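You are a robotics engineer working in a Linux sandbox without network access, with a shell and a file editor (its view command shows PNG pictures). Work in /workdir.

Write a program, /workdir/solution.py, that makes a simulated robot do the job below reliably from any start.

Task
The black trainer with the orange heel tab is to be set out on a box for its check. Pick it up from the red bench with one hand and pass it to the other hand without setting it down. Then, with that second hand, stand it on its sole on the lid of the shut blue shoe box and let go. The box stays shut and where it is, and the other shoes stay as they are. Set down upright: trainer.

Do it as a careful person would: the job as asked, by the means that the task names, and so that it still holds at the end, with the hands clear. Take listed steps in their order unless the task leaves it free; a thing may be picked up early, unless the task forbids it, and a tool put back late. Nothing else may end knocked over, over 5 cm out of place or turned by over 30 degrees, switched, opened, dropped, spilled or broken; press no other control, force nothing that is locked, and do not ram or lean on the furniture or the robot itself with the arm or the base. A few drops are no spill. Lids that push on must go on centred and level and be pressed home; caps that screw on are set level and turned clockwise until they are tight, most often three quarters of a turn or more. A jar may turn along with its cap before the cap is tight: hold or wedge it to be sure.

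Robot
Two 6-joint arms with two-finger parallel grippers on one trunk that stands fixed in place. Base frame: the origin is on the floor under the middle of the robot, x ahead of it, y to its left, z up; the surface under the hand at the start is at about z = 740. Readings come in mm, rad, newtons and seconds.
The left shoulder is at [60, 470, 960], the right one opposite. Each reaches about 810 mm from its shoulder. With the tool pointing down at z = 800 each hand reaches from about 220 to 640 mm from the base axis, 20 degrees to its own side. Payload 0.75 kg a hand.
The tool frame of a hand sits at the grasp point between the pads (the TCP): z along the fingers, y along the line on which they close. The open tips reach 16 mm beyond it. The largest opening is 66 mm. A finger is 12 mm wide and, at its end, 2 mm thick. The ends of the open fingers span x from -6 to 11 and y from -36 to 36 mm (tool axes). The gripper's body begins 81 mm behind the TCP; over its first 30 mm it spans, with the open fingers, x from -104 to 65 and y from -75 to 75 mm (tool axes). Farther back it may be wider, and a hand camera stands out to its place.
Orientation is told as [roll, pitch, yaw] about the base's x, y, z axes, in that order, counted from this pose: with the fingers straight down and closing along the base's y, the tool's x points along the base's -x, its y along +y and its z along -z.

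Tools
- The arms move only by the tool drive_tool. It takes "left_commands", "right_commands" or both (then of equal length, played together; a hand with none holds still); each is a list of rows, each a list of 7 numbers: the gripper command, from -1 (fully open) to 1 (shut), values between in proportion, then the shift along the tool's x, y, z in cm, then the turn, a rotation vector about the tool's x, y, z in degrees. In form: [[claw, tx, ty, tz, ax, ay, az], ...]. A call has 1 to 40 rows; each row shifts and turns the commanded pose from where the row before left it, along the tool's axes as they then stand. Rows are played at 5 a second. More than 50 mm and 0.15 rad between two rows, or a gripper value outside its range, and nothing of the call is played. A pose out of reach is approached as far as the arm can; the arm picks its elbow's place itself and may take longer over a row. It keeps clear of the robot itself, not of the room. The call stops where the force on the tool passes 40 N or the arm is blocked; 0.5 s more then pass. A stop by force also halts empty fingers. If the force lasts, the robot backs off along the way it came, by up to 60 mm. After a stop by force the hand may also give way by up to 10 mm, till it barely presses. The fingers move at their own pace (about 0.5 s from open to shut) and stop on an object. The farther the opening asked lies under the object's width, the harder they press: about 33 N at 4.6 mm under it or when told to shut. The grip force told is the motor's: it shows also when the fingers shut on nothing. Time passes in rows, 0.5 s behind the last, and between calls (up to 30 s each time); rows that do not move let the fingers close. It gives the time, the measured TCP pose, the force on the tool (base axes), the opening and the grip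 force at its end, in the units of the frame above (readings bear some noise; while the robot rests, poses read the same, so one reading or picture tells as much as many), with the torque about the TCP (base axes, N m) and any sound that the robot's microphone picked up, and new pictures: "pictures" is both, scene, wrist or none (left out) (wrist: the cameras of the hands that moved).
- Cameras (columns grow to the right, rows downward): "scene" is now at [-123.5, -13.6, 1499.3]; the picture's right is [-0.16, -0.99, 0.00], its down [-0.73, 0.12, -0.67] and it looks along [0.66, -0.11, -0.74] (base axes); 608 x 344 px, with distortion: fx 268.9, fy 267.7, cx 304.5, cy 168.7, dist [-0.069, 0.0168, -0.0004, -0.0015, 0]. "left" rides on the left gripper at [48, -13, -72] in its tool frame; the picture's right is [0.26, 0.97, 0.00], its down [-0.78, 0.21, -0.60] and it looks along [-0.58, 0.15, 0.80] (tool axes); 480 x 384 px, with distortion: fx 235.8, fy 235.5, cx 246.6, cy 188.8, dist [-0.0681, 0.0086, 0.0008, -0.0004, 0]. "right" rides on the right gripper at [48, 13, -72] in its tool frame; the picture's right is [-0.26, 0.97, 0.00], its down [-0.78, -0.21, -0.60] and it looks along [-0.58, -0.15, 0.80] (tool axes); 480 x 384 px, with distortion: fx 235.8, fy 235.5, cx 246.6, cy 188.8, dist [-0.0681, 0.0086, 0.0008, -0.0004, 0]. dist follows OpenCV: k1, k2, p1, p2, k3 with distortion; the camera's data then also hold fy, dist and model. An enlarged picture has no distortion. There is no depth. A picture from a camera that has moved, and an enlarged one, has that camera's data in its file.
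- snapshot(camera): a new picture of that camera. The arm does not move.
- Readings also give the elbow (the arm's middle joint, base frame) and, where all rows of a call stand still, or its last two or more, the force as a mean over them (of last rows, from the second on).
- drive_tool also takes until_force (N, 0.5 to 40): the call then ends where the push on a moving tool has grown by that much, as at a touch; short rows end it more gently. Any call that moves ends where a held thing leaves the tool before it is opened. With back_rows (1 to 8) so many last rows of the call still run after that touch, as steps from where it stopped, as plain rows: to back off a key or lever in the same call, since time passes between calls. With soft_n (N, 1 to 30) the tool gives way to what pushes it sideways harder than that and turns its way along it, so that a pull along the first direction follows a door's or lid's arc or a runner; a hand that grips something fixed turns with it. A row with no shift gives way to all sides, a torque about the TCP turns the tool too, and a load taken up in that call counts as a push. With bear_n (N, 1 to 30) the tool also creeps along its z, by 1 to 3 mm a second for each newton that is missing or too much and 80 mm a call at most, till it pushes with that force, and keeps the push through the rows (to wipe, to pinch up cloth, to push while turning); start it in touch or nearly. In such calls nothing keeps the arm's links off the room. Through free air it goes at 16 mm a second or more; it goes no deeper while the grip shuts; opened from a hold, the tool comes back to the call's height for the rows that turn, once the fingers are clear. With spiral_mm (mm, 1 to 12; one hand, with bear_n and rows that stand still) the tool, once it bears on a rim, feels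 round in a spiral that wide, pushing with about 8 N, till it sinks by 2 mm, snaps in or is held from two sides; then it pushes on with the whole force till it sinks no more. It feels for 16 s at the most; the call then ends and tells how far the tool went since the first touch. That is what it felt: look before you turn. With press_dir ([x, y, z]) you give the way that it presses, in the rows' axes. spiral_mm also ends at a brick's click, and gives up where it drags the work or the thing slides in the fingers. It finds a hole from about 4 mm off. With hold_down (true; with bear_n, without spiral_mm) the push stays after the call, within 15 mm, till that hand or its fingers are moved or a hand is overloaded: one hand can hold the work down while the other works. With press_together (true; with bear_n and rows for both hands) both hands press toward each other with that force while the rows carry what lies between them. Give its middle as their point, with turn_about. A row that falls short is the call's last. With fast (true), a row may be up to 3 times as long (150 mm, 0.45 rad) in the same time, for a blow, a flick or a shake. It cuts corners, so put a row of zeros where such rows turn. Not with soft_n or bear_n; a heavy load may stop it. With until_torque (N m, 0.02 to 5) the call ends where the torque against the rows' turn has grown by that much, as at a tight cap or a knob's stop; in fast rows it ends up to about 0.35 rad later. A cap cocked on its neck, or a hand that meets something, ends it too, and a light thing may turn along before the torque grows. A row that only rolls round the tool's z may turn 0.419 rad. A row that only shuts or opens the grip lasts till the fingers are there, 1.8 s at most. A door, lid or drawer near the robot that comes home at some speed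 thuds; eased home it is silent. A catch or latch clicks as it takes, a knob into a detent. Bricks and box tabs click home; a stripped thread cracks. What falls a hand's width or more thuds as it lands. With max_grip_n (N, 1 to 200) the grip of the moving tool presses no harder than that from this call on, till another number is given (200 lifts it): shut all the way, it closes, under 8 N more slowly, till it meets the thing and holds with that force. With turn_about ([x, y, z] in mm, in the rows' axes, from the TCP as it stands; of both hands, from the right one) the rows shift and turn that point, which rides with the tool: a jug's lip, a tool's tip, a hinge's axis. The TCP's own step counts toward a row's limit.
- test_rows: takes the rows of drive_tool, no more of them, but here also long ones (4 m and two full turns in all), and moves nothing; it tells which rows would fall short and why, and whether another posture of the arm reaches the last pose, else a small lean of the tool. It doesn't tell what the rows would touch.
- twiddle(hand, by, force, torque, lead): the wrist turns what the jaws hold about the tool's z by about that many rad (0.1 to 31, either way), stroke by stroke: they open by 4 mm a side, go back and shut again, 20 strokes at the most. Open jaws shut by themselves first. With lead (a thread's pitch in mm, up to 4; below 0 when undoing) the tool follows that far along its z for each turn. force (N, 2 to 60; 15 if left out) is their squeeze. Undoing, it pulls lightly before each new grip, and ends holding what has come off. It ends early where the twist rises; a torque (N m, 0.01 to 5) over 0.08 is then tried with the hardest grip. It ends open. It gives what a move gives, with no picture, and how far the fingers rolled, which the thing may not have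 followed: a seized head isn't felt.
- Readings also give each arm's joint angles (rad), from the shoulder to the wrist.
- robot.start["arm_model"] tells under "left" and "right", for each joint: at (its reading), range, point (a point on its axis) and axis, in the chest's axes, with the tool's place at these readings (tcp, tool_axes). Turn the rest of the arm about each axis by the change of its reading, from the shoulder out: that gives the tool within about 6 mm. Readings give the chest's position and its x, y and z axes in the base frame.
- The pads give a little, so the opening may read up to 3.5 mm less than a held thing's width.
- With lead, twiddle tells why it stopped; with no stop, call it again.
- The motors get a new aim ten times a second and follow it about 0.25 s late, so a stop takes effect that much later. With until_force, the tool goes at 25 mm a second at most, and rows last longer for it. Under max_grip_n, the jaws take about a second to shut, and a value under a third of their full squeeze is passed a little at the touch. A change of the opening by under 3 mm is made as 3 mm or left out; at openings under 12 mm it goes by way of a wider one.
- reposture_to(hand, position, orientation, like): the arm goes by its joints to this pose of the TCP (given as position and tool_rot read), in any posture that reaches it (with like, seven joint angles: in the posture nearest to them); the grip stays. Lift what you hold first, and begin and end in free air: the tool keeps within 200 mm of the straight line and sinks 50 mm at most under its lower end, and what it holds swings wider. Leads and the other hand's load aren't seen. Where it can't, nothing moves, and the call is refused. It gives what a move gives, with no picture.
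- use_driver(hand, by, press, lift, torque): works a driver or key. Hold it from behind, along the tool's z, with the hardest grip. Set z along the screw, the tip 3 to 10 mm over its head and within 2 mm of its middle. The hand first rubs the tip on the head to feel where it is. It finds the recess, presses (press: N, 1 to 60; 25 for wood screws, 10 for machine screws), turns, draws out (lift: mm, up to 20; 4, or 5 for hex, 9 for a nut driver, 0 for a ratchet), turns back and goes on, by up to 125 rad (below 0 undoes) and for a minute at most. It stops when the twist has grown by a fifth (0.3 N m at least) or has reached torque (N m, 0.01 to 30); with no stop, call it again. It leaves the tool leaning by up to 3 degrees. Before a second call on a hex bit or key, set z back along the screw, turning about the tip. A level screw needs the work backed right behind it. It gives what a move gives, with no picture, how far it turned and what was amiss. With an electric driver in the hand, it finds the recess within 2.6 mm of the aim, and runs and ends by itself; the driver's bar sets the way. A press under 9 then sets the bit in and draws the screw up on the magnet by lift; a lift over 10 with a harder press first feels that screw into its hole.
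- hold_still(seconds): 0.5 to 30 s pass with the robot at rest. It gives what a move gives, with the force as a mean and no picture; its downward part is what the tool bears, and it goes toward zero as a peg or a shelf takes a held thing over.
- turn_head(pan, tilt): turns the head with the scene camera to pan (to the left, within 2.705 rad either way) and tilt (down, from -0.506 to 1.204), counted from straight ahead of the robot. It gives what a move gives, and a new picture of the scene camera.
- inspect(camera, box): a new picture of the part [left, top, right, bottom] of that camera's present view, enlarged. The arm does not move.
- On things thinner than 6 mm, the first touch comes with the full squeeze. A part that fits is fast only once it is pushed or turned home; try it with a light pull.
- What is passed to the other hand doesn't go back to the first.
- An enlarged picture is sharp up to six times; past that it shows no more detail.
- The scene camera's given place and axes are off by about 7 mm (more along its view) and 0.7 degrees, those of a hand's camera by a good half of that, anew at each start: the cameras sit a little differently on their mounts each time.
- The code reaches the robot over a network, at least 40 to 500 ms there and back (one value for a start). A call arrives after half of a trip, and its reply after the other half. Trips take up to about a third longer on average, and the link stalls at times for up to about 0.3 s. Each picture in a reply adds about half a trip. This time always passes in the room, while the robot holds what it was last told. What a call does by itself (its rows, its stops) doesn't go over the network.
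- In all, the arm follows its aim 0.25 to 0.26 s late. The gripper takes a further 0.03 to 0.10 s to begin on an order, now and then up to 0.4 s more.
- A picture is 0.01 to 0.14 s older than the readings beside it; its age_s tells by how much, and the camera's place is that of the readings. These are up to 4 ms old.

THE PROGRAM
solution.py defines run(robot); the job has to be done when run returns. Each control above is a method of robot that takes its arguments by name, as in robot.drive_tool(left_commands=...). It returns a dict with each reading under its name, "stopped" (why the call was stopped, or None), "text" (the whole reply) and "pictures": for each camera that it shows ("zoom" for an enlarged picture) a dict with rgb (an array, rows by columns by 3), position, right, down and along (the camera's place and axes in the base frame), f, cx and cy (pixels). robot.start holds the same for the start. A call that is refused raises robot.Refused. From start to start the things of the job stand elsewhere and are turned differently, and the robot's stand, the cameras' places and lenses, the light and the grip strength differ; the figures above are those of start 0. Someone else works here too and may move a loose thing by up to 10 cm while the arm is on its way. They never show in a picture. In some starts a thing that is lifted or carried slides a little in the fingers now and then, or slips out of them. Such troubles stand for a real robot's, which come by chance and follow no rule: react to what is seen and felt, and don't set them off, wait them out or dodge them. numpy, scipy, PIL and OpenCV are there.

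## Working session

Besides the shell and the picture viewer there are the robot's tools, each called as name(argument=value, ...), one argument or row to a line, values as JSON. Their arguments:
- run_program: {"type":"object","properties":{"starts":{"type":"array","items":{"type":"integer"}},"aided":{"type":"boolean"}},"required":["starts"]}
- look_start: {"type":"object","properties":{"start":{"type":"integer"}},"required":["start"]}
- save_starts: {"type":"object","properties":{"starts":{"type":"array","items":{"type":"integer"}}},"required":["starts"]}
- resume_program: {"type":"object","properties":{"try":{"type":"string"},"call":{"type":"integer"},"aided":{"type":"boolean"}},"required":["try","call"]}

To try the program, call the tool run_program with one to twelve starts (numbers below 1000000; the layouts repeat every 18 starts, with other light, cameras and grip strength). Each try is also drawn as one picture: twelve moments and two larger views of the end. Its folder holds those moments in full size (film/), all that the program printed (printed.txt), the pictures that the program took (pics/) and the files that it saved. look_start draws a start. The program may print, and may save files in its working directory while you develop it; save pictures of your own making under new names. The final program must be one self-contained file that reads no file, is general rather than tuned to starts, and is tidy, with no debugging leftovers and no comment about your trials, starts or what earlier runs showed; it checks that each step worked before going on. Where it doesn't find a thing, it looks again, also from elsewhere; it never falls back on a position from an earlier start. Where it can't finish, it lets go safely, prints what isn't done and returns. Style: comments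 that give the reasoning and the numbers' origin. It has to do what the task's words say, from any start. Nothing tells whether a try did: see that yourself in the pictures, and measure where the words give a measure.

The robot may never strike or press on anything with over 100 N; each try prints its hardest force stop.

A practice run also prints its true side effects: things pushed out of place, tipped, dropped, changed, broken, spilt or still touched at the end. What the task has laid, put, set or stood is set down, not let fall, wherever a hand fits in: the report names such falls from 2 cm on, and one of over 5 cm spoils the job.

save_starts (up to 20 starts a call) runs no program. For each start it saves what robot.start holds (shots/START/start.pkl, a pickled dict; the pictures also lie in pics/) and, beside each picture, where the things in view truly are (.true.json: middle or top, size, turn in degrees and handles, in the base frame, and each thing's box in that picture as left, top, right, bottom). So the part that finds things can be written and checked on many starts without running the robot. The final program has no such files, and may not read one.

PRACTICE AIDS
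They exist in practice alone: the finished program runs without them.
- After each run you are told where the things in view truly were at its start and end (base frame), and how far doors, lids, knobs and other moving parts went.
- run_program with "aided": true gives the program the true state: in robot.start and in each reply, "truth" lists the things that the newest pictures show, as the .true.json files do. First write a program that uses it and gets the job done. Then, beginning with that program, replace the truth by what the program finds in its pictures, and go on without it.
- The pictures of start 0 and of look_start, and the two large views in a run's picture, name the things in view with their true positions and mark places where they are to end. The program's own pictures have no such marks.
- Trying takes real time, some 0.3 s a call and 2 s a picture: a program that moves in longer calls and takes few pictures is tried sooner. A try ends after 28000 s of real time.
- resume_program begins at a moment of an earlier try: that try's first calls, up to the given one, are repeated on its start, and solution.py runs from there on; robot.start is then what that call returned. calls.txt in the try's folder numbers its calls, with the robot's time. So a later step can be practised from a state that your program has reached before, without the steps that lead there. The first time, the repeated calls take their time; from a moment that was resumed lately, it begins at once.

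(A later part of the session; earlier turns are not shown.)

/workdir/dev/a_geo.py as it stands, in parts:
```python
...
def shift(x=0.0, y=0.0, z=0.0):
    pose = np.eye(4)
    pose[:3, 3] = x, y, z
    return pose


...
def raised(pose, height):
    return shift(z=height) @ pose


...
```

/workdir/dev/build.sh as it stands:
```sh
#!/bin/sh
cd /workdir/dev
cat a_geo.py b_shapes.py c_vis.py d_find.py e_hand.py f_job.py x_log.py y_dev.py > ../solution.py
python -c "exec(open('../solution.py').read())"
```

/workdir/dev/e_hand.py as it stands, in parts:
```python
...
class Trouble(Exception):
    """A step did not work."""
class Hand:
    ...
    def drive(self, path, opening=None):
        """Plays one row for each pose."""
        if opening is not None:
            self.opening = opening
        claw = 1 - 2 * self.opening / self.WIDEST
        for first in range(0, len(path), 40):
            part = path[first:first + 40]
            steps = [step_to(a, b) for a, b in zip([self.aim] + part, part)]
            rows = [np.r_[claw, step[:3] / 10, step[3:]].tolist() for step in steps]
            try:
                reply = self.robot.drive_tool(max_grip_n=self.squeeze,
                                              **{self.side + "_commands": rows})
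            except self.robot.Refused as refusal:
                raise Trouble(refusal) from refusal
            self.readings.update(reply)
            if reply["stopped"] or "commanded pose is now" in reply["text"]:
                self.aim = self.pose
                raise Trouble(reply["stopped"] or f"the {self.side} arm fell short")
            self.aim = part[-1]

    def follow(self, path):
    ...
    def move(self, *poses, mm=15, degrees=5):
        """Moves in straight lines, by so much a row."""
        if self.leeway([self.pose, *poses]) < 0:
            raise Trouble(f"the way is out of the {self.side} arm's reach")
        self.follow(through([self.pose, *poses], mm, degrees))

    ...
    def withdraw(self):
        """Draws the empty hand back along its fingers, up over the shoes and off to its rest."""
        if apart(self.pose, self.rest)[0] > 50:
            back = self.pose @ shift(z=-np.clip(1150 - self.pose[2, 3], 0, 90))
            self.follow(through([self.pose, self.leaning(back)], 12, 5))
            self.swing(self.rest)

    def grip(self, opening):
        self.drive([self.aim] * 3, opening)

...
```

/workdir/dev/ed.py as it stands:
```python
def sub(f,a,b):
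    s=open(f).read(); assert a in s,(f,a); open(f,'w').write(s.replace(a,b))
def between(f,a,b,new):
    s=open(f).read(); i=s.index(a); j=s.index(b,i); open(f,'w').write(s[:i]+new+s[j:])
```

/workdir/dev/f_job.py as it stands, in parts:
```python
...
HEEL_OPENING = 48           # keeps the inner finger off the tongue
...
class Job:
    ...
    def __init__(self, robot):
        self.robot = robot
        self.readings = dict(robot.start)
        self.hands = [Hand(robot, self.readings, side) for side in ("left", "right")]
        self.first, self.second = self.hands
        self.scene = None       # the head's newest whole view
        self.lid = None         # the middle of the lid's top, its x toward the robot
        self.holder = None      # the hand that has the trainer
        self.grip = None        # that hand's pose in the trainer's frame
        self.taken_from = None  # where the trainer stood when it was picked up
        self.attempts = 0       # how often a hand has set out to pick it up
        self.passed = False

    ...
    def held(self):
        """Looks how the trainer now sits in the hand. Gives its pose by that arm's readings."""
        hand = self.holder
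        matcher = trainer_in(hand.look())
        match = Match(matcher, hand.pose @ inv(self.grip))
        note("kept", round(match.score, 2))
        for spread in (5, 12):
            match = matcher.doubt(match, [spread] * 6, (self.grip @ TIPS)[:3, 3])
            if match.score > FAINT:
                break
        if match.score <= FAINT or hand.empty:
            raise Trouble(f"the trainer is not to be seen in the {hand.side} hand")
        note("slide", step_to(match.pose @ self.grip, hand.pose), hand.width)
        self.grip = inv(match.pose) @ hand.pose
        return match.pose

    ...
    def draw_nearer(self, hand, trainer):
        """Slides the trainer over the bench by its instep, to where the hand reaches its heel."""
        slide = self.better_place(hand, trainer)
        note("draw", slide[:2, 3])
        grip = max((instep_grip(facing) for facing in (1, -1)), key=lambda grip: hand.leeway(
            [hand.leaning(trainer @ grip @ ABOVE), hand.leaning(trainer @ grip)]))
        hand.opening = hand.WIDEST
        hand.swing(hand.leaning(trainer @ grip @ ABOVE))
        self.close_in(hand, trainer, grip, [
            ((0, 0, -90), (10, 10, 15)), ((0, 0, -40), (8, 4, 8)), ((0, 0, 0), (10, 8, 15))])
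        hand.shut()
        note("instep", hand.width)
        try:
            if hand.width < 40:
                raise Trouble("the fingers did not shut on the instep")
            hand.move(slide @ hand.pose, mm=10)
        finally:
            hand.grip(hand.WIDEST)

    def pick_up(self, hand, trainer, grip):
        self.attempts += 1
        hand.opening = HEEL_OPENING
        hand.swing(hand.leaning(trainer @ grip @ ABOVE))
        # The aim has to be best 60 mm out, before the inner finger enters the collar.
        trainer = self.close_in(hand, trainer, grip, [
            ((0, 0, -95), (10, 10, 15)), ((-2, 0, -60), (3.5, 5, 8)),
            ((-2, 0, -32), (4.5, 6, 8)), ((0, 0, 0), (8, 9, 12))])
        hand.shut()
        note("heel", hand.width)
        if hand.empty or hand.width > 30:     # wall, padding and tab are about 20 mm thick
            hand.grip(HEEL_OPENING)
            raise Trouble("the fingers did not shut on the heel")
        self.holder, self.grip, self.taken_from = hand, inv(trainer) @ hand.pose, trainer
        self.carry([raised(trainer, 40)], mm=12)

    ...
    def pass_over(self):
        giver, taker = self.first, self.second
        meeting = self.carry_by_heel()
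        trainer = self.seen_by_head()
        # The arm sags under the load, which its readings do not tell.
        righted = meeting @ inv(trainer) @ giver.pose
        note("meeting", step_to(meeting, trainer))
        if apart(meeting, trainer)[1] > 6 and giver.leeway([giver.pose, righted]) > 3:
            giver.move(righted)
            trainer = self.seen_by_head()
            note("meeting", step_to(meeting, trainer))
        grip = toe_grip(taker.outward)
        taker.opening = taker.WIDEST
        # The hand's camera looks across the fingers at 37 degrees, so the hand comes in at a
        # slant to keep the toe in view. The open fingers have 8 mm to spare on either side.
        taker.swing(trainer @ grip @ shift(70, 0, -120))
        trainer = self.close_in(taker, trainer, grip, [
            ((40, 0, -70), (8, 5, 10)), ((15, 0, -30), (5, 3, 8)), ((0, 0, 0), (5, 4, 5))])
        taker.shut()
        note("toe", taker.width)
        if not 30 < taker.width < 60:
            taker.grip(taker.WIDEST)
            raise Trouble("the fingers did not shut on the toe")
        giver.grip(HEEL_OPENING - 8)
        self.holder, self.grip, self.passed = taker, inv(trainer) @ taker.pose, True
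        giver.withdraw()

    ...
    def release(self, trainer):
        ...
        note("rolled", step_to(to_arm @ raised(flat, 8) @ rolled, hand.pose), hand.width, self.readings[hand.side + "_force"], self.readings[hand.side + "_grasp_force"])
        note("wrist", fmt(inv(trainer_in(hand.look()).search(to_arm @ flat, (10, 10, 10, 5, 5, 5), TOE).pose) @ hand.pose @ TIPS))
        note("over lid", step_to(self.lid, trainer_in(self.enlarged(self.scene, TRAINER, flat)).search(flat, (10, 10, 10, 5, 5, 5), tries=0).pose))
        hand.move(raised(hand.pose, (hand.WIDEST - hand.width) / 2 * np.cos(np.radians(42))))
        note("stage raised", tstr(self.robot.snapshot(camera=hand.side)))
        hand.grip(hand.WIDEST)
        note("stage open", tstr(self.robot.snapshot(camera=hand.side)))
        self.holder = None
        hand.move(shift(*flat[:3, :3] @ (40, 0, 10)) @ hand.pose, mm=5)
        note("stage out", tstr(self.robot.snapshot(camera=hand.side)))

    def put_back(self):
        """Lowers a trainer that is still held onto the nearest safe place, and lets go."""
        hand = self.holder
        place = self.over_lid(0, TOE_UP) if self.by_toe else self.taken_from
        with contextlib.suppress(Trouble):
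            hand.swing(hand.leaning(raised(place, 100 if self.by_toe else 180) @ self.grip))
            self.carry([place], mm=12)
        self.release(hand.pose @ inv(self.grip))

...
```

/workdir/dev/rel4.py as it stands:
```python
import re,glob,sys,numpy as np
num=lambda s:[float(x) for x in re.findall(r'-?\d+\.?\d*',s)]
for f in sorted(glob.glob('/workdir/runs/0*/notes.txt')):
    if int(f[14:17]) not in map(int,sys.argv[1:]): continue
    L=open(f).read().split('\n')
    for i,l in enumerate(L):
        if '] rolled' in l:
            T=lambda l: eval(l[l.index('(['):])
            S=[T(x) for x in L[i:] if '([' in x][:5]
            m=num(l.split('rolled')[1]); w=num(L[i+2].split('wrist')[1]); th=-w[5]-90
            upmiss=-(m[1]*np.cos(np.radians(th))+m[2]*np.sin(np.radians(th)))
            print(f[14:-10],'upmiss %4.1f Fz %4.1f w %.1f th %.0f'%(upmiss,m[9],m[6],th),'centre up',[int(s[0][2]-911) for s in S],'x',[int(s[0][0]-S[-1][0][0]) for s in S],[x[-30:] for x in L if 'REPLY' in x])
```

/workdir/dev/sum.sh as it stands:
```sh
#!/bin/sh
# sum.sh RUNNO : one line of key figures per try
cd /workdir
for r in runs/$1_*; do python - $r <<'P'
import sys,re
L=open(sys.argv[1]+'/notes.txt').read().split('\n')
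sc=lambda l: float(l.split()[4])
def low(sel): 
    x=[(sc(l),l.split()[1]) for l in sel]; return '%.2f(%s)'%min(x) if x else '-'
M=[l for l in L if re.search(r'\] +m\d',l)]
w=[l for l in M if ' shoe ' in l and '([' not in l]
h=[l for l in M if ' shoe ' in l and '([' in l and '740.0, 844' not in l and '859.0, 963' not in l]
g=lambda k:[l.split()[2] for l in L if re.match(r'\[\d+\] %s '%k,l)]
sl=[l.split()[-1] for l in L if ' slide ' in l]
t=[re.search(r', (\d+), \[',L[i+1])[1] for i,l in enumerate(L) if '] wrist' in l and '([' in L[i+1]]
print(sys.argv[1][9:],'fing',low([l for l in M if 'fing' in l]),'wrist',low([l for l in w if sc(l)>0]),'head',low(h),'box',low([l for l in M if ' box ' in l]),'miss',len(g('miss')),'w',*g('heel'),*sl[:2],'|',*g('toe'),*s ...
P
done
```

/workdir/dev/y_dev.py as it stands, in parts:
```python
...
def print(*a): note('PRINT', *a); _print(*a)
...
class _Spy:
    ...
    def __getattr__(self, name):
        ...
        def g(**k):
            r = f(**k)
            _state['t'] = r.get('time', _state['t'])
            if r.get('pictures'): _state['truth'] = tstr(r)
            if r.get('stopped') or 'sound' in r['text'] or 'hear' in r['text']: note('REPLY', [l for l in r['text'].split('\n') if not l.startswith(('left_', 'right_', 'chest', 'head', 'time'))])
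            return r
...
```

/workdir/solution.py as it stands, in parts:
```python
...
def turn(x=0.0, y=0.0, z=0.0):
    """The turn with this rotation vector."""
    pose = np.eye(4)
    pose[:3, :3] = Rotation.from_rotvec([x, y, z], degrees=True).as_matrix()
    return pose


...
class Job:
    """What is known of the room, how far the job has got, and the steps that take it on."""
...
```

```bash
cd /workdir/dev; python - <<'P'
from ed import *
sub('e_hand.py','''            if reply["stopped"] or "commanded pose is now" in reply["text"]:
                self.aim = self.pose
                raise Trouble(reply["stopped"] or f"the {self.side} arm fell short")
            self.aim = part[-1]
''','''            if reply["stopped"]:
                self.aim = self.pose
                raise Trouble(reply["stopped"])
            if "out of reach" in reply["text"] or "commanded pose" in reply["text"]:
                self.aim_anew()
                raise Trouble(f"the {self.side} arm fell short")
            self.aim = part[-1]

    def aim_anew(self):
        """Commands the present pose, since a row that falls short leaves the aim unknown."""
        self.aim = self.pose
        position, orientation, like = (self.readings[self.side + name]
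                                       for name in ("_position", "_tool_rot", "_joint angles"))
        with contextlib.suppress(self.robot.Refused):
            self.readings.update(self.robot.reposture_to(
                hand=self.side, position=position, orientation=orientation, like=like))
''')
sub('e_hand.py','''        """Draws the empty hand back along its fingers, up over the shoes and off to its rest."""
''','''        """Lets go and draws back along the fingers, up over the shoes and off to the rest."""
        if self.opening == 0:
            self.grip(min(self.width + 22, self.WIDEST))
''')
sub('f_job.py','''        try:
            if hand.width < 40:
                raise Trouble("the fingers did not shut on the instep")
            hand.move(slide @ hand.pose, mm=10)
        finally:
            hand.grip(hand.WIDEST)
''','''        if hand.width < 40:
            raise Trouble("the fingers did not shut on the instep")
        hand.move(slide @ hand.pose, mm=10)
        hand.grip(hand.WIDEST)
''')
sub('f_job.py','''            hand.grip(HEEL_OPENING)
            raise Trouble("the fingers did not shut on the heel")''','''            raise Trouble("the fingers did not shut on the heel")''')
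sub('f_job.py','''            taker.grip(taker.WIDEST)
            raise Trouble("the fingers did not shut on the toe")
        giver.grip(HEEL_OPENING - 8)
''','''            raise Trouble("the fingers did not shut on the toe")
''')
sub('f_job.py','''        hand = self.holder
        if not self.by_toe:
            hand.grip(HEEL_OPENING)
            self.holder = None
            return
''','''        hand, self.holder = self.holder, None
        if not self.by_toe:
            hand.grip(HEEL_OPENING)
            return
''')
sub('f_job.py','''        self.holder = None
        hand.move(shift(*flat''','''        hand.move(shift(*flat''')
sub('f_job.py','''raised(place, 100 if self.by_toe else 180)''','''raised(place, 180)''')
sub('y_dev.py',"if r.get('stopped') or","if r.get('stopped') or 'out of reach' in r['text'] or 'commanded' in r['text'] or")
P
./build.sh
```

```text
(no output)
```

run_program(
  starts=[93,94,95,96,97,98,99,100,101,102,103,109],
  aided=true,
)

```text
start 93: the program ran to its end; ended at 156 s after 76 calls; force stops 0; side effects: none; picture: runs/033_start93/film.png
truly, at the start (base frame, mm): orange-tabbed trainer middle [371.0, 83.0, 792.0], turned 143.0 degrees; box lid middle [511.0, -200.0, 842.0], turned 0.0 degrees; shoe box middle [511.0, -200.0, 798.0], turned 0.0 degrees
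truly, at the end (base frame, mm): orange-tabbed trainer middle [497.0, -198.0, 911.0], turned -179.0 degrees; box lid middle [511.0, -200.0, 842.0], turned 0.0 degrees; gym shoe middle [471.0, 398.0, 790.0], turned 0.0 degrees
The trainer has been passed on and stands on the lid.

start 94: the program ran to its end; ended at 165 s after 85 calls; force stops 0; side effects: none; picture: runs/033_start94/film.png
truly, at the start (base frame, mm): orange-tabbed trainer middle [414.0, 309.0, 792.0], turned -102.0 degrees; box lid middle [410.0, -82.0, 842.0], turned 0.0 degrees; shoe box middle [410.0, -82.0, 798.0], turned 0.0 degrees; gym shoe middle [370.0, 516.0, 790.0], turned 0.0 degrees
truly, at the end (base frame, mm): orange-tabbed trainer middle [408.0, -80.0, 911.0], turned 180.0 degrees; box lid middle [410.0, -82.0, 842.0], turned 0.0 degrees; gym shoe middle [370.0, 516.0, 790.0], turned 0.0 degrees
Looking again: the trainer is not where the left hand expects it.
The trainer has been passed on and stands on the lid.

start 95: the program ran to its end; ended at 133 s after 74 calls; force stops 0; side effects: none; picture: runs/033_start95/film.png
truly, at the start (base frame, mm): orange-tabbed trainer middle [362.0, 286.0, 792.0], turned -44.0 degrees; box lid middle [460.0, -12.0, 842.0], turned 0.0 degrees; shoe box middle [460.0, -12.0, 798.0], turned 0.0 degrees
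truly, at the end (base frame, mm): orange-tabbed trainer middle [446.0, -12.0, 911.0], turned 179.0 degrees; box lid middle [460.0, -12.0, 842.0], turned 0.0 degrees; gym shoe middle [420.0, 586.0, 790.0], turned 0.0 degrees
Looking again: the trainer is not where the left hand expects it.
The trainer has been passed on and stands on the lid.

start 96: the program ran to its end; ended at 157 s after 83 calls; force stops 0; side effects: none; picture: runs/033_start96/film.png
truly, at the start (base frame, mm): orange-tabbed trainer middle [395.0, 296.0, 792.0], turned -39.0 degrees; box lid middle [510.0, -61.0, 842.0], turned 0.0 degrees; shoe box middle [510.0, -61.0, 798.0], turned 0.0 degrees; gym shoe middle [470.0, 537.0, 790.0], turned 0.0 degrees
truly, at the end (base frame, mm): orange-tabbed trainer middle [501.0, -63.0, 911.0], turned -179.0 degrees; box lid middle [510.0, -61.0, 842.0], turned 0.0 degrees; gym shoe middle [470.0, 537.0, 790.0], turned 0.0 degrees; scrubbing brush middle [437.0, -829.0, 782.0], turned -10.0 degrees
Looking again: the trainer is not where the left hand expects it.
The trainer has been passed on and stands on the lid.

start 97: the program ran to its end; ended at 135 s after 71 calls; force stops 0; side effects: none; picture: runs/033_start97/film.png
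truly, at the start (base frame, mm): orange-tabbed trainer middle [345.0, 154.0, 792.0], turned 110.0 degrees; box lid middle [403.0, -150.0, 842.0], turned 0.0 degrees; shoe box middle [403.0, -150.0, 798.0], turned 0.0 degrees; gym shoe middle [363.0, 448.0, 790.0], turned 0.0 degrees
truly, at the end (base frame, mm): orange-tabbed trainer middle [403.0, -151.0, 911.0], turned -179.0 degrees; box lid middle [403.0, -150.0, 842.0], turned 0.0 degrees; gym shoe middle [363.0, 448.0, 790.0], turned 0.0 degrees
The trainer has been passed on and stands on the lid.

start 98: the program ran to its end; ended at 144 s after 77 calls; force stops 0; side effects: none; picture: runs/033_start98/film.png
truly, at the start (base frame, mm): orange-tabbed trainer middle [396.0, 371.0, 792.0], turned -155.0 degrees; box lid middle [460.0, -35.0, 842.0], turned 0.0 degrees; shoe box middle [460.0, -35.0, 798.0], turned 0.0 degrees
truly, at the end (base frame, mm): orange-tabbed trainer middle [445.0, -35.0, 911.0], turned 179.0 degrees; box lid middle [460.0, -35.0, 842.0], turned 0.0 degrees; gym shoe middle [420.0, 563.0, 790.0], turned 0.0 degrees
Looking again: the trainer is not where the left hand expects it.
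The trainer has been passed on and stands on the lid.

start 99: the program ran to its end; ended at 127 s after 78 calls; force stops 0; side effects: none; picture: runs/033_start99/film.png
truly, at the start (base frame, mm): orange-tabbed trainer middle [451.0, 269.0, 792.0], turned -46.0 degrees; box lid middle [410.0, -69.0, 842.0], turned 0.0 degrees; shoe box middle [410.0, -69.0, 798.0], turned 0.0 degrees; gym shoe middle [370.0, 529.0, 790.0], turned 0.0 degrees; green-striped trainer middle [781.0, 219.0, 1186.0], turned -1.0 degrees
truly, at the end (base frame, mm): orange-tabbed trainer middle [407.0, -70.0, 911.0], turned -179.0 degrees; box lid middle [410.0, -69.0, 842.0], turned 0.0 degrees; gym shoe middle [370.0, 529.0, 790.0], turned 0.0 degrees; scrubbing brush middle [337.0, -829.0, 782.0], turned -10.0 degrees
The trainer has been passed on and stands on the lid.

start 100: the program ran to its end; ended at 136 s after 77 calls; force stops 0; side effects: none; picture: runs/033_start100/film.png
truly, at the start (base frame, mm): orange-tabbed trainer middle [392.0, 139.0, 792.0], turned 169.0 degrees; box lid middle [460.0, -289.0, 842.0], turned 0.0 degrees; shoe box middle [460.0, -289.0, 798.0], turned 0.0 degrees; gym shoe middle [420.0, 309.0, 790.0], turned 0.0 degrees
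truly, at the end (base frame, mm): orange-tabbed trainer middle [458.0, -295.0, 911.0], turned -178.0 degrees; box lid middle [460.0, -289.0, 842.0], turned 0.0 degrees; gym shoe middle [420.0, 309.0, 790.0], turned 0.0 degrees; scrubbing brush middle [387.0, -829.0, 782.0], turned -10.0 degrees; shoe box middle [460.0, -289.0, 798.0], turned 0.0 degrees
The trainer has been passed on and stands on the lid.

start 101: the program ran to its end; ended at 165 s after 77 calls; force stops 0; side effects: none; picture: runs/033_start101/film.png
truly, at the start (base frame, mm): orange-tabbed trainer middle [390.0, -12.0, 792.0], turned -86.0 degrees; box lid middle [510.0, -333.0, 842.0], turned 0.0 degrees; gym shoe middle [470.0, 265.0, 790.0], turned 0.0 degrees; shoe box middle [510.0, -333.0, 798.0], turned 0.0 degrees
truly, at the end (base frame, mm): orange-tabbed trainer middle [492.0, -323.0, 911.0], turned -178.0 degrees; box lid middle [510.0, -333.0, 842.0], turned 0.0 degrees; shoe box middle [510.0, -333.0, 798.0], turned 0.0 degrees
Looking again: the trainer is not where the left hand expects it.
The trainer has been passed on and stands on the lid.

start 102: the program ran to its end; ended at 127 s after 65 calls; force stops 0; side effects: none; picture: runs/033_start102/film.png
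truly, at the start (base frame, mm): orange-tabbed trainer middle [357.0, 158.0, 792.0], turned 24.0 degrees; box lid middle [460.0, -229.0, 842.0], turned 0.0 degrees; shoe box middle [460.0, -229.0, 798.0], turned 0.0 degrees
truly, at the end (base frame, mm): orange-tabbed trainer middle [465.0, -226.0, 911.0], turned -180.0 degrees; box lid middle [460.0, -229.0, 842.0], turned 0.0 degrees; gym shoe middle [420.0, 369.0, 790.0], turned 0.0 degrees
The trainer has been passed on and stands on the lid.

start 103: the program ran to its end; ended at 111 s after 64 calls; force stops 0; side effects: none; picture: runs/033_start103/film.png
truly, at the start (base frame, mm): orange-tabbed trainer middle [468.0, 113.0, 792.0], turned 97.0 degrees; box lid middle [420.0, -200.0, 842.0], turned 0.0 degrees; shoe box middle [420.0, -200.0, 798.0], turned 0.0 degrees; gym shoe middle [380.0, 398.0, 790.0], turned 0.0 degrees
truly, at the end (base frame, mm): orange-tabbed trainer middle [415.0, -199.0, 911.0], turned 179.0 degrees; box lid middle [420.0, -200.0, 842.0], turned 0.0 degrees; gym shoe middle [380.0, 398.0, 790.0], turned 0.0 degrees
The trainer has been passed on and stands on the lid.

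start 109: the program ran to its end; ended at 165 s after 83 calls; force stops 0; side effects: none; picture: runs/033_start109/film.png
truly, at the start (base frame, mm): orange-tabbed trainer middle [542.0, 379.0, 792.0], turned 149.0 degrees; box lid middle [460.0, -24.0, 842.0], turned 0.0 degrees; shoe box middle [460.0, -24.0, 798.0], turned 0.0 degrees
truly, at the end (base frame, mm): orange-tabbed trainer middle [457.0, -25.0, 911.0], turned -178.0 degrees; box lid middle [460.0, -24.0, 842.0], turned 0.0 degrees; gym shoe middle [420.0, 574.0, 790.0], turned 0.0 degrees; scrubbing brush middle [387.0, -829.0, 782.0], turned -10.0 degrees
The trainer has been passed on and stands on the lid.
```

```bash
cd /workdir/dev; python rel4.py 033; ./sum.sh 033; grep -h REPLY ../runs/033_*/notes.txt
```

```text
033_start100 upmiss  8.1 Fz  6.1 w 56.9 th 36 centre up [9, 9, 7, 0, 0] x [6, 6, 4, 0, 0] []
033_start101 upmiss  5.0 Fz  3.4 w 56.0 th 36 centre up [7, 8, 6, 0, 0] x [5, 4, 3, 0, 0] []
033_start102 upmiss  8.8 Fz  5.3 w 59.4 th 37 centre up [4, 5, 3, 0, 0] x [2, 3, 2, 0, 0] []
033_start103 upmiss  6.2 Fz  2.9 w 58.1 th 35 centre up [5, 7, 5, 0, 0] x [4, 4, 3, 0, 0] []
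033_start109 upmiss  3.1 Fz -0.1 w 58.6 th 38 centre up [6, 7, 5, 0, 0] x [3, 4, 3, 0, 0] []
033_start93 upmiss  8.6 Fz  1.0 w 57.4 th 37 centre up [8, 9, 7, 0, 0] x [4, 6, 5, 0, 0] []
033_start94 upmiss 10.1 Fz  3.3 w 56.5 th 35 centre up [9, 10, 8, 0, 0] x [6, 6, 5, 0, 0] []
033_start95 upmiss  6.9 Fz  2.3 w 56.2 th 33 centre up [12, 12, 10, 0, 0] x [7, 8, 6, 0, 0] []
033_start96 upmiss 10.8 Fz  1.8 w 56.7 th 33 centre up [11, 11, 9, 0, 0] x [7, 7, 6, 0, 0] []
033_start97 upmiss 10.8 Fz  2.7 w 56.8 th 35 centre up [9, 11, 9, 0, 0] x [6, 7, 5, 0, 0] []
033_start98 upmiss  2.3 Fz -0.7 w 58.0 th 35 centre up [7, 7, 5, 0, 0] x [5, 5, 4, 0, 0] []
033_start99 upmiss  3.1 Fz  0.3 w 56.3 th 35 centre up [4, 5, 2, 0, 0] x [2, 3, 2, 0, 0] []
start100 fing 0.97(m002) wrist 0.42(m026) head 0.60(m042) box 0.82(m045) miss 12 w 17.8 17.8 17.5 | 42.0 40.1 tilt 4 prints 0
start101 fing 0.94(m001) wrist 0.46(m024) head 0.49(m040) box 0.84(m043) miss 7 w 20.6 20.4 19.8 | 41.8 40.0 tilt 4 prints 1
start102 fing 0.89(m001) wrist 0.38(m010) head 0.51(m028) box 0.88(m043) miss 7 w 17.2 16.8 16.5 | 41.9 39.9 tilt 2 prints 0
start103 fing 0.98(m001) wrist 0.54(m031) head 0.55(m032) box 0.88(m035) miss 7 w 14.6 14.6 14.0 | 42.0 39.3 tilt 3 prints 0
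start109 fing 0.77(m001) wrist 0.53(m027) head 0.80(m033) box 0.77(m037) miss 11 w 18.9 18.9 18.6 | 41.0 39.7 tilt 3 prints 0
start93 fing 0.95(m001) wrist 0.49(m032) head 0.54(m043) box 0.89(m046) miss 13 w 18.0 18.0 17.7 | 41.9 39.7 tilt 4 prints 0
start94 fing 0.82(m001) wrist 0.68(m034) head 0.81(m037) box 0.81(m031) miss 8 w 19.8 19.8 18.8 | 42.0 39.5 tilt 5 prints 1
start95 fing 0.82(m001) wrist 0.55(m017) head 0.61(m035) box 0.69(m029) miss 7 w 20.4 20.4 20.0 | 42.2 39.6 tilt 6 prints 1
start96 fing 0.97(m001) wrist 0.55(m029) head 0.78(m041) box 0.88(m035) miss 10 w 18.3 18.0 17.4 | 41.9 39.7 tilt 6 prints 1
start97 fing 0.97(m002) wrist 0.50(m025) head 0.63(m039) box 0.88(m044) miss 10 w 23.8 23.4 22.8 | 41.2 40.3 tilt 5 prints 0
start98 fing 0.80(m001) wrist 0.50(m017) head 0.74(m021) box 0.73(m036) miss 7 w 22.1 21.2 21.0 | 41.6 39.9 tilt 4 prints 1
start99 fing 0.83(m001) wrist 0.50(m020) head 0.66(m013) box 0.81(m026) miss 7 w 18.2 18.0 17.3 | 42.8 37.7 tilt 2 prints 0
```

run_program(
  starts=[104,105,106,107,108,110,111,112,113,114,115,116],
  aided=true,
)

```text
start 104: the program ran to its end; ended at 122 s after 76 calls; force stops 0; side effects: none; picture: runs/034_start104/film.png
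truly, at the start (base frame, mm): orange-tabbed trainer middle [421.0, 278.0, 792.0], turned 165.0 degrees; box lid middle [460.0, -42.0, 842.0], turned 0.0 degrees; shoe box middle [460.0, -42.0, 798.0], turned 0.0 degrees; gym shoe middle [420.0, 556.0, 790.0], turned 0.0 degrees; green-striped trainer middle [831.0, 282.0, 1187.0], turned 0.0 degrees
truly, at the end (base frame, mm): orange-tabbed trainer middle [464.0, -42.0, 911.0], turned -180.0 degrees; box lid middle [460.0, -42.0, 842.0], turned 0.0 degrees; gym shoe middle [420.0, 556.0, 790.0], turned 0.0 degrees
The trainer has been passed on and stands on the lid.

start 105: the program ran to its end; ended at 128 s after 75 calls; force stops 0; side effects: none; picture: runs/034_start105/film.png
truly, at the start (base frame, mm): orange-tabbed trainer middle [371.0, 234.0, 792.0], turned -166.0 degrees; box lid middle [460.0, -92.0, 842.0], turned 0.0 degrees; shoe box middle [460.0, -92.0, 798.0], turned 0.0 degrees; gym shoe middle [420.0, 506.0, 790.0], turned 0.0 degrees
truly, at the end (base frame, mm): orange-tabbed trainer middle [456.0, -93.0, 911.0], turned -179.0 degrees; box lid middle [460.0, -92.0, 842.0], turned 0.0 degrees; gym shoe middle [420.0, 506.0, 790.0], turned 0.0 degrees
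Looking again: the trainer is not where the left hand expects it.
The trainer has been passed on and stands on the lid.

start 106: the program ran to its end; ended at 145 s after 79 calls; force stops 0; side effects: none; picture: runs/034_start106/film.png
truly, at the start (base frame, mm): orange-tabbed trainer middle [527.0, 217.0, 792.0], turned -45.0 degrees; box lid middle [440.0, -150.0, 842.0], turned 0.0 degrees; shoe box middle [440.0, -150.0, 798.0], turned 0.0 degrees
truly, at the end (base frame, mm): orange-tabbed trainer middle [438.0, -152.0, 911.0], turned -179.0 degrees; box lid middle [440.0, -150.0, 842.0], turned 0.0 degrees; gym shoe middle [400.0, 448.0, 790.0], turned 0.0 degrees
Looking again: the trainer is not where the left hand expects it.
The trainer has been passed on and stands on the lid.

start 107: the program ran to its end; ended at 153 s after 73 calls; force stops 0; side effects: none; picture: runs/034_start107/film.png
truly, at the start (base frame, mm): orange-tabbed trainer middle [381.0, 280.0, 792.0], turned -140.0 degrees; box lid middle [460.0, -75.0, 842.0], turned 0.0 degrees; shoe box middle [460.0, -75.0, 798.0], turned 0.0 degrees; gym shoe middle [420.0, 523.0, 790.0], turned 0.0 degrees
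truly, at the end (base frame, mm): orange-tabbed trainer middle [455.0, -75.0, 911.0], turned -180.0 degrees; box lid middle [460.0, -75.0, 842.0], turned 0.0 degrees; gym shoe middle [420.0, 523.0, 790.0], turned 0.0 degrees
Looking again: the trainer is not where the left hand expects it.
The trainer has been passed on and stands on the lid.

start 108: the program ran to its end; ended at 126 s after 66 calls; force stops 0; side effects: none; picture: runs/034_start108/film.png
truly, at the start (base frame, mm): orange-tabbed trainer middle [424.0, 211.0, 792.0], turned 105.0 degrees; box lid middle [512.0, -150.0, 842.0], turned 0.0 degrees; shoe box middle [512.0, -150.0, 798.0], turned 0.0 degrees; gym shoe middle [472.0, 448.0, 790.0], turned 0.0 degrees
truly, at the end (base frame, mm): orange-tabbed trainer middle [508.0, -146.0, 911.0], turned 178.0 degrees; box lid middle [512.0, -150.0, 842.0], turned 0.0 degrees; gym shoe middle [472.0, 448.0, 790.0], turned 0.0 degrees
The trainer has been passed on and stands on the lid.

start 110: the program ran to its end; ended at 159 s after 68 calls; force stops 0; side effects: none; picture: runs/034_start110/film.png
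truly, at the start (base frame, mm): orange-tabbed trainer middle [485.0, 216.0, 792.0], turned -64.0 degrees; box lid middle [410.0, -97.0, 842.0], turned 0.0 degrees; shoe box middle [410.0, -97.0, 798.0], turned 0.0 degrees
truly, at the end (base frame, mm): orange-tabbed trainer middle [396.0, -92.0, 911.0], turned 178.0 degrees; box lid middle [410.0, -97.0, 842.0], turned 0.0 degrees; gym shoe middle [370.0, 501.0, 790.0], turned 0.0 degrees
The trainer has been passed on and stands on the lid.

start 111: the program ran to its end; ended at 169 s after 98 calls; force stops 0; side effects: none; picture: runs/034_start111/film.png
truly, at the start (base frame, mm): orange-tabbed trainer middle [371.0, 83.0, 792.0], turned 143.0 degrees; box lid middle [511.0, -200.0, 842.0], turned 0.0 degrees; shoe box middle [511.0, -200.0, 798.0], turned 0.0 degrees
truly, at the end (base frame, mm): orange-tabbed trainer middle [508.0, -201.0, 911.0], turned -179.0 degrees; box lid middle [511.0, -200.0, 842.0], turned 0.0 degrees; gym shoe middle [471.0, 398.0, 790.0], turned 0.0 degrees
Looking again: the trainer is not where the left hand expects it.
The trainer has been passed on and stands on the lid.

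start 112: the program ran to its end; ended at 120 s after 71 calls; force stops 0; side effects: none; picture: runs/034_start112/film.png
truly, at the start (base frame, mm): orange-tabbed trainer middle [414.0, 309.0, 792.0], turned -102.0 degrees; box lid middle [410.0, -82.0, 842.0], turned 0.0 degrees; shoe box middle [410.0, -82.0, 798.0], turned 0.0 degrees
truly, at the end (base frame, mm): orange-tabbed trainer middle [414.0, -81.0, 911.0], turned 179.0 degrees; box lid middle [410.0, -82.0, 842.0], turned 0.0 degrees; gym shoe middle [370.0, 516.0, 790.0], turned 0.0 degrees
The trainer has been passed on and stands on the lid.

start 113: the program ran to its end; ended at 120 s after 68 calls; force stops 0; side effects: none; picture: runs/034_start113/film.png
truly, at the start (base frame, mm): orange-tabbed trainer middle [362.0, 286.0, 792.0], turned -44.0 degrees; box lid middle [460.0, -12.0, 842.0], turned 0.0 degrees; shoe box middle [460.0, -12.0, 798.0], turned 0.0 degrees
truly, at the end (base frame, mm): orange-tabbed trainer middle [446.0, -8.0, 911.0], turned -180.0 degrees; box lid middle [460.0, -12.0, 842.0], turned 0.0 degrees; gym shoe middle [420.0, 586.0, 790.0], turned 0.0 degrees
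The trainer has been passed on and stands on the lid.

start 114: the program ran to its end; ended at 127 s after 72 calls; force stops 0; side effects: none; picture: runs/034_start114/film.png
truly, at the start (base frame, mm): orange-tabbed trainer middle [395.0, 296.0, 792.0], turned -39.0 degrees; box lid middle [510.0, -61.0, 842.0], turned 0.0 degrees; shoe box middle [510.0, -61.0, 798.0], turned 0.0 degrees
truly, at the end (base frame, mm): orange-tabbed trainer middle [503.0, -64.0, 911.0], turned -180.0 degrees; box lid middle [510.0, -61.0, 842.0], turned 0.0 degrees; gym shoe middle [470.0, 537.0, 790.0], turned 0.0 degrees; scrubbing brush middle [437.0, -829.0, 782.0], turned -10.0 degrees
The trainer has been passed on and stands on the lid.

start 115: the program ran to its end; ended at 166 s after 93 calls; force stops 0; side effects: none; picture: runs/034_start115/film.png
truly, at the start (base frame, mm): orange-tabbed trainer middle [345.0, 153.0, 792.0], turned 110.0 degrees; box lid middle [403.0, -150.0, 842.0], turned 0.0 degrees; shoe box middle [403.0, -150.0, 798.0], turned 0.0 degrees; gym shoe middle [363.0, 448.0, 790.0], turned 0.0 degrees
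truly, at the end (base frame, mm): orange-tabbed trainer middle [399.0, -151.0, 911.0], turned -179.0 degrees; box lid middle [403.0, -150.0, 842.0], turned 0.0 degrees; gym shoe middle [363.0, 448.0, 790.0], turned 0.0 degrees
Looking again: the trainer is not where the left hand expects it.
The trainer has been passed on and stands on the lid.

start 116: the program ran to its end; ended at 114 s after 69 calls; force stops 0; side effects: none; picture: runs/034_start116/film.png
truly, at the start (base frame, mm): orange-tabbed trainer middle [396.0, 370.0, 792.0], turned -155.0 degrees; box lid middle [460.0, -35.0, 842.0], turned 0.0 degrees; shoe box middle [460.0, -35.0, 798.0], turned 0.0 degrees; gym shoe middle [420.0, 563.0, 790.0], turned 0.0 degrees
truly, at the end (base frame, mm): orange-tabbed trainer middle [441.0, -34.0, 911.0], turned 180.0 degrees; box lid middle [460.0, -35.0, 842.0], turned 0.0 degrees; gym shoe middle [420.0, 563.0, 790.0], turned 0.0 degrees
The trainer has been passed on and stands on the lid.
```

```bash
cd /workdir/dev; python rel4.py 034 | cut -c1-100; grep -h REPLY ../runs/034_*/notes.txt; cat > z_box.py <<'P'
_po = Job.pass_over
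def _forced(self):
    _po(self)
    a = np.random.default_rng(int(abs(self.robot.start['left_position'][0]) * 10)).uniform(0, 360)
    d = 100 * np.array([np.cos(np.radians(a)), np.sin(np.radians(a))]); d[0] = min(d[0], 30)
    self.lid = shift(*d) @ self.lid @ turn(z=a % 20 - 10)
    print('faked box offset', d)
Job.pass_over = _forced
P
./build.sh; cat z_box.py >> ../solution.py
```

```text
034_start104 upmiss 10.8 Fz  3.0 w 57.7 th 34 centre up [12, 12, 10, 0, 0] x [7, 7, 5, 0, 0] []
034_start105 upmiss  4.4 Fz  0.9 w 56.0 th 35 centre up [7, 8, 5, 0, 0] x [5, 5, 4, 0, 0] []
034_start106 upmiss  5.0 Fz -0.1 w 56.5 th 34 centre up [7, 7, 5, 0, 0] x [4, 5, 3, 0, 0] []
034_start107 upmiss  7.6 Fz  1.9 w 57.4 th 34 centre up [10, 10, 8, 0, 0] x [6, 7, 5, 0, 0] []
034_start108 upmiss  2.5 Fz  0.5 w 55.4 th 36 centre up [7, 8, 5, 0, 0] x [4, 4, 3, 0, 0] []
034_start110 upmiss 10.0 Fz  0.8 w 57.4 th 34 centre up [10, 11, 9, 0, 0] x [6, 7, 5, 0, 0] []
034_start111 upmiss  2.2 Fz -0.2 w 58.3 th 38 centre up [7, 8, 5, 0, 0] x [3, 4, 3, 0, 0] []
034_start112 upmiss  4.2 Fz -0.3 w 58.7 th 37 centre up [5, 5, 4, 0, 0] x [3, 3, 2, 0, 0] []
034_start113 upmiss  1.3 Fz -0.8 w 56.7 th 36 centre up [6, 6, 4, 0, 0] x [4, 4, 3, 0, 0] []
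034_start114 upmiss  8.0 Fz  0.6 w 55.9 th 34 centre up [9, 10, 7, 0, 0] x [6, 6, 5, 0, 0] []
034_start115 upmiss  7.9 Fz  2.3 w 57.4 th 34 centre up [8, 10, 7, 0, 0] x [4, 5, 4, 0, 0] []
034_start116 upmiss  6.2 Fz  1.9 w 55.9 th 32 centre up [9, 11, 8, 0, 0] x [8, 9, 6, 0, 0] []
```

run_program(
  starts=[76,77,78,79,80,82,83,85,86,87],
  aided=true,
)

```text
start 76: the program ran to its end; ended at 121 s after 75 calls; force stops 0; side effects: none; picture: runs/035_start76/film.png
truly, at the start (base frame, mm): orange-tabbed trainer middle [414.0, 309.0, 792.0], turned -102.0 degrees; box lid middle [410.0, -82.0, 842.0], turned 0.0 degrees; shoe box middle [410.0, -82.0, 798.0], turned 0.0 degrees
truly, at the end (base frame, mm): orange-tabbed trainer middle [411.0, -81.0, 911.0], turned -180.0 degrees; box lid middle [410.0, -82.0, 842.0], turned 0.0 degrees; gym shoe middle [370.0, 516.0, 790.0], turned 0.0 degrees
faked box offset [-91.5 -40.2]
The trainer has been passed on and stands on the lid.

start 77: the program ran to its end; ended at 134 s after 68 calls; force stops 0; side effects: none; picture: runs/035_start77/film.png
truly, at the start (base frame, mm): orange-tabbed trainer middle [362.0, 286.0, 792.0], turned -44.0 degrees; box lid middle [460.0, -12.0, 842.0], turned 0.0 degrees; shoe box middle [460.0, -12.0, 798.0], turned 0.0 degrees
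truly, at the end (base frame, mm): orange-tabbed trainer middle [448.0, -9.0, 911.0], turned 179.0 degrees; box lid middle [460.0, -12.0, 842.0], turned 0.0 degrees; gym shoe middle [420.0, 586.0, 790.0], turned 0.0 degrees
faked box offset [-45.5 -89.1]
The trainer has been passed on and stands on the lid.

start 78: the program ran to its end; ended at 116 s after 68 calls; force stops 0; side effects: none; picture: runs/035_start78/film.png
truly, at the start (base frame, mm): orange-tabbed trainer middle [395.0, 296.0, 792.0], turned -39.0 degrees; box lid middle [510.0, -61.0, 842.0], turned 0.0 degrees; shoe box middle [510.0, -61.0, 798.0], turned 0.0 degrees; gym shoe middle [470.0, 537.0, 790.0], turned 0.0 degrees
truly, at the end (base frame, mm): orange-tabbed trainer middle [495.0, -62.0, 911.0], turned 180.0 degrees; box lid middle [510.0, -61.0, 842.0], turned 0.0 degrees; gym shoe middle [470.0, 537.0, 790.0], turned 0.0 degrees; scrubbing brush middle [437.0, -830.0, 782.0], turned -10.0 degrees
faked box offset [30.  58.6]
The trainer has been passed on and stands on the lid.

start 79: the program ran to its end; ended at 128 s after 71 calls; force stops 0; side effects: none; picture: runs/035_start79/film.png
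truly, at the start (base frame, mm): orange-tabbed trainer middle [345.0, 154.0, 792.0], turned 110.0 degrees; box lid middle [403.0, -150.0, 842.0], turned 0.0 degrees; shoe box middle [403.0, -150.0, 798.0], turned 0.0 degrees; gym shoe middle [363.0, 448.0, 790.0], turned 0.0 degrees
truly, at the end (base frame, mm): orange-tabbed trainer middle [402.0, -151.0, 911.0], turned -178.0 degrees; box lid middle [403.0, -150.0, 842.0], turned 0.0 degrees; gym shoe middle [363.0, 448.0, 790.0], turned 0.0 degrees
faked box offset [-87.6  48.3]
The trainer has been passed on and stands on the lid.

start 80: the program ran to its end; ended at 193 s after 149 calls; force stops 1, the hardest at 45 N; side effects: none; picture: runs/035_start80/film.png
truly, at the start (base frame, mm): orange-tabbed trainer middle [396.0, 370.0, 792.0], turned -155.0 degrees; box lid middle [460.0, -35.0, 842.0], turned 0.0 degrees; shoe box middle [460.0, -35.0, 798.0], turned 0.0 degrees; gym shoe middle [420.0, 563.0, 790.0], turned 0.0 degrees
truly, at the end (base frame, mm): orange-tabbed trainer middle [446.0, -31.0, 911.0], turned -180.0 degrees; box lid middle [460.0, -35.0, 842.0], turned 0.0 degrees; gym shoe middle [420.0, 563.0, 790.0], turned 0.0 degrees
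Looking again: the trainer is not where the left hand expects it.
Looking again: stopped in row 4 (left hand): the force on the tool passed its limit at 45 N (the readings are from after the stop); the commanded pose is now the measured one.
faked box offset [-15.5 -98.8]
Looking again: the box is gone from its place.
Looking again: the box is gone from its place.
Looking again: the box is gone from its place.
Looking again: the box is gone from its place.
Looking again: the box is gone from its place.
Looking again: the box is gone from its place.
Looking again: the box is gone from its place.
Looking again: the box is gone from its place.
Looking again: the box is gone from its place.
Looking again: the box is gone from its place.
Looking again: the box is gone from its place.
The trainer has been passed on and stands on the lid.

start 82: the program ran to its end; ended at 131 s after 72 calls; force stops 0; side effects: none; picture: runs/035_start82/film.png
truly, at the start (base frame, mm): orange-tabbed trainer middle [392.0, 139.0, 792.0], turned 169.0 degrees; box lid middle [460.0, -289.0, 842.0], turned 0.0 degrees; shoe box middle [460.0, -289.0, 798.0], turned 0.0 degrees; gym shoe middle [420.0, 309.0, 790.0], turned 0.0 degrees
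truly, at the end (base frame, mm): orange-tabbed trainer middle [362.0, -311.0, 912.0], turned 177.0 degrees; box lid middle [460.0, -289.0, 842.0], turned 0.0 degrees; gym shoe middle [420.0, 309.0, 790.0], turned 0.0 degrees; shoe box middle [460.0, -289.0, 798.0], turned 0.0 degrees; scrubbing brush middle [387.0, -829.0, 782.0], turned -10.0 degrees
faked box offset [-91.5 -40.2]
Looking again: the way is out of the right arm's reach.
Looking again: the way is out of the right arm's reach.
Looking again: the way is out of the right arm's reach.
Looking again: the way is out of the right arm's reach.
Looking again: the way is out of the right arm's reach.
Looking again: the way is out of the right arm's reach.
Looking again: the way is out of the right arm's reach.
Looking again: the way is out of the right arm's reach.
Looking again: the way is out of the right arm's reach.
Looking again: the way is out of the right arm's reach.
Looking again: the way is out of the right arm's reach.
Looking again: the way is out of the right arm's reach.
Looking again: the way is out of the right arm's reach.
Looking again: the way is out of the right arm's reach.
Looking again: the way is out of the right arm's reach.
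Looking again: the way is out of the right arm's reach.
Not done: the trainer has not been seen to stand on the lid.

start 83: the program ran to its end; ended at 140 s after 68 calls; force stops 0; side effects: none; picture: runs/035_start83/film.png
truly, at the start (base frame, mm): orange-tabbed trainer middle [390.0, -12.0, 792.0], turned -86.0 degrees; box lid middle [510.0, -333.0, 842.0], turned 0.0 degrees; shoe box middle [510.0, -333.0, 798.0], turned 0.0 degrees; gym shoe middle [470.0, 265.0, 790.0], turned 0.0 degrees
truly, at the end (base frame, mm): orange-tabbed trainer middle [505.0, -331.0, 911.0], turned 179.0 degrees; box lid middle [510.0, -333.0, 842.0], turned 0.0 degrees; shoe box middle [510.0, -333.0, 798.0], turned 0.0 degrees
faked box offset [-24.1 -97.1]
The trainer has been passed on and stands on the lid.

start 85: the program ran to its end; ended at 125 s after 65 calls; force stops 0; side effects: none; picture: runs/035_start85/film.png
truly, at the start (base frame, mm): orange-tabbed trainer middle [468.0, 113.0, 792.0], turned 97.0 degrees; box lid middle [420.0, -200.0, 842.0], turned 0.0 degrees; shoe box middle [420.0, -200.0, 798.0], turned 0.0 degrees
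truly, at the end (base frame, mm): orange-tabbed trainer middle [423.0, -198.0, 911.0], turned 180.0 degrees; box lid middle [420.0, -200.0, 842.0], turned 0.0 degrees; gym shoe middle [380.0, 398.0, 790.0], turned 0.0 degrees
faked box offset [-36.7  93. ]
The trainer has been passed on and stands on the lid.

start 86: the program ran to its end; ended at 112 s after 69 calls; force stops 0; side effects: none; picture: runs/035_start86/film.png
truly, at the start (base frame, mm): orange-tabbed trainer middle [421.0, 278.0, 792.0], turned 165.0 degrees; box lid middle [460.0, -42.0, 842.0], turned 0.0 degrees; shoe box middle [460.0, -42.0, 798.0], turned 0.0 degrees
truly, at the end (base frame, mm): orange-tabbed trainer middle [461.0, -41.0, 911.0], turned 180.0 degrees; box lid middle [460.0, -42.0, 842.0], turned 0.0 degrees; gym shoe middle [420.0, 556.0, 790.0], turned 0.0 degrees
faked box offset [-24.8 -96.9]
The trainer has been passed on and stands on the lid.

start 87: the program ran to its end; ended at 110 s after 69 calls; force stops 0; side effects: none; picture: runs/035_start87/film.png
truly, at the start (base frame, mm): orange-tabbed trainer middle [371.0, 234.0, 792.0], turned -166.0 degrees; box lid middle [460.0, -92.0, 842.0], turned 0.0 degrees; shoe box middle [460.0, -92.0, 798.0], turned 0.0 degrees
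truly, at the end (base frame, mm): orange-tabbed trainer middle [457.0, -94.0, 911.0], turned -180.0 degrees; box lid middle [460.0, -92.0, 842.0], turned 0.0 degrees; gym shoe middle [420.0, 506.0, 790.0], turned 0.0 degrees
faked box offset [-89.9 -43.8]
The trainer has been passed on and stands on the lid.
```

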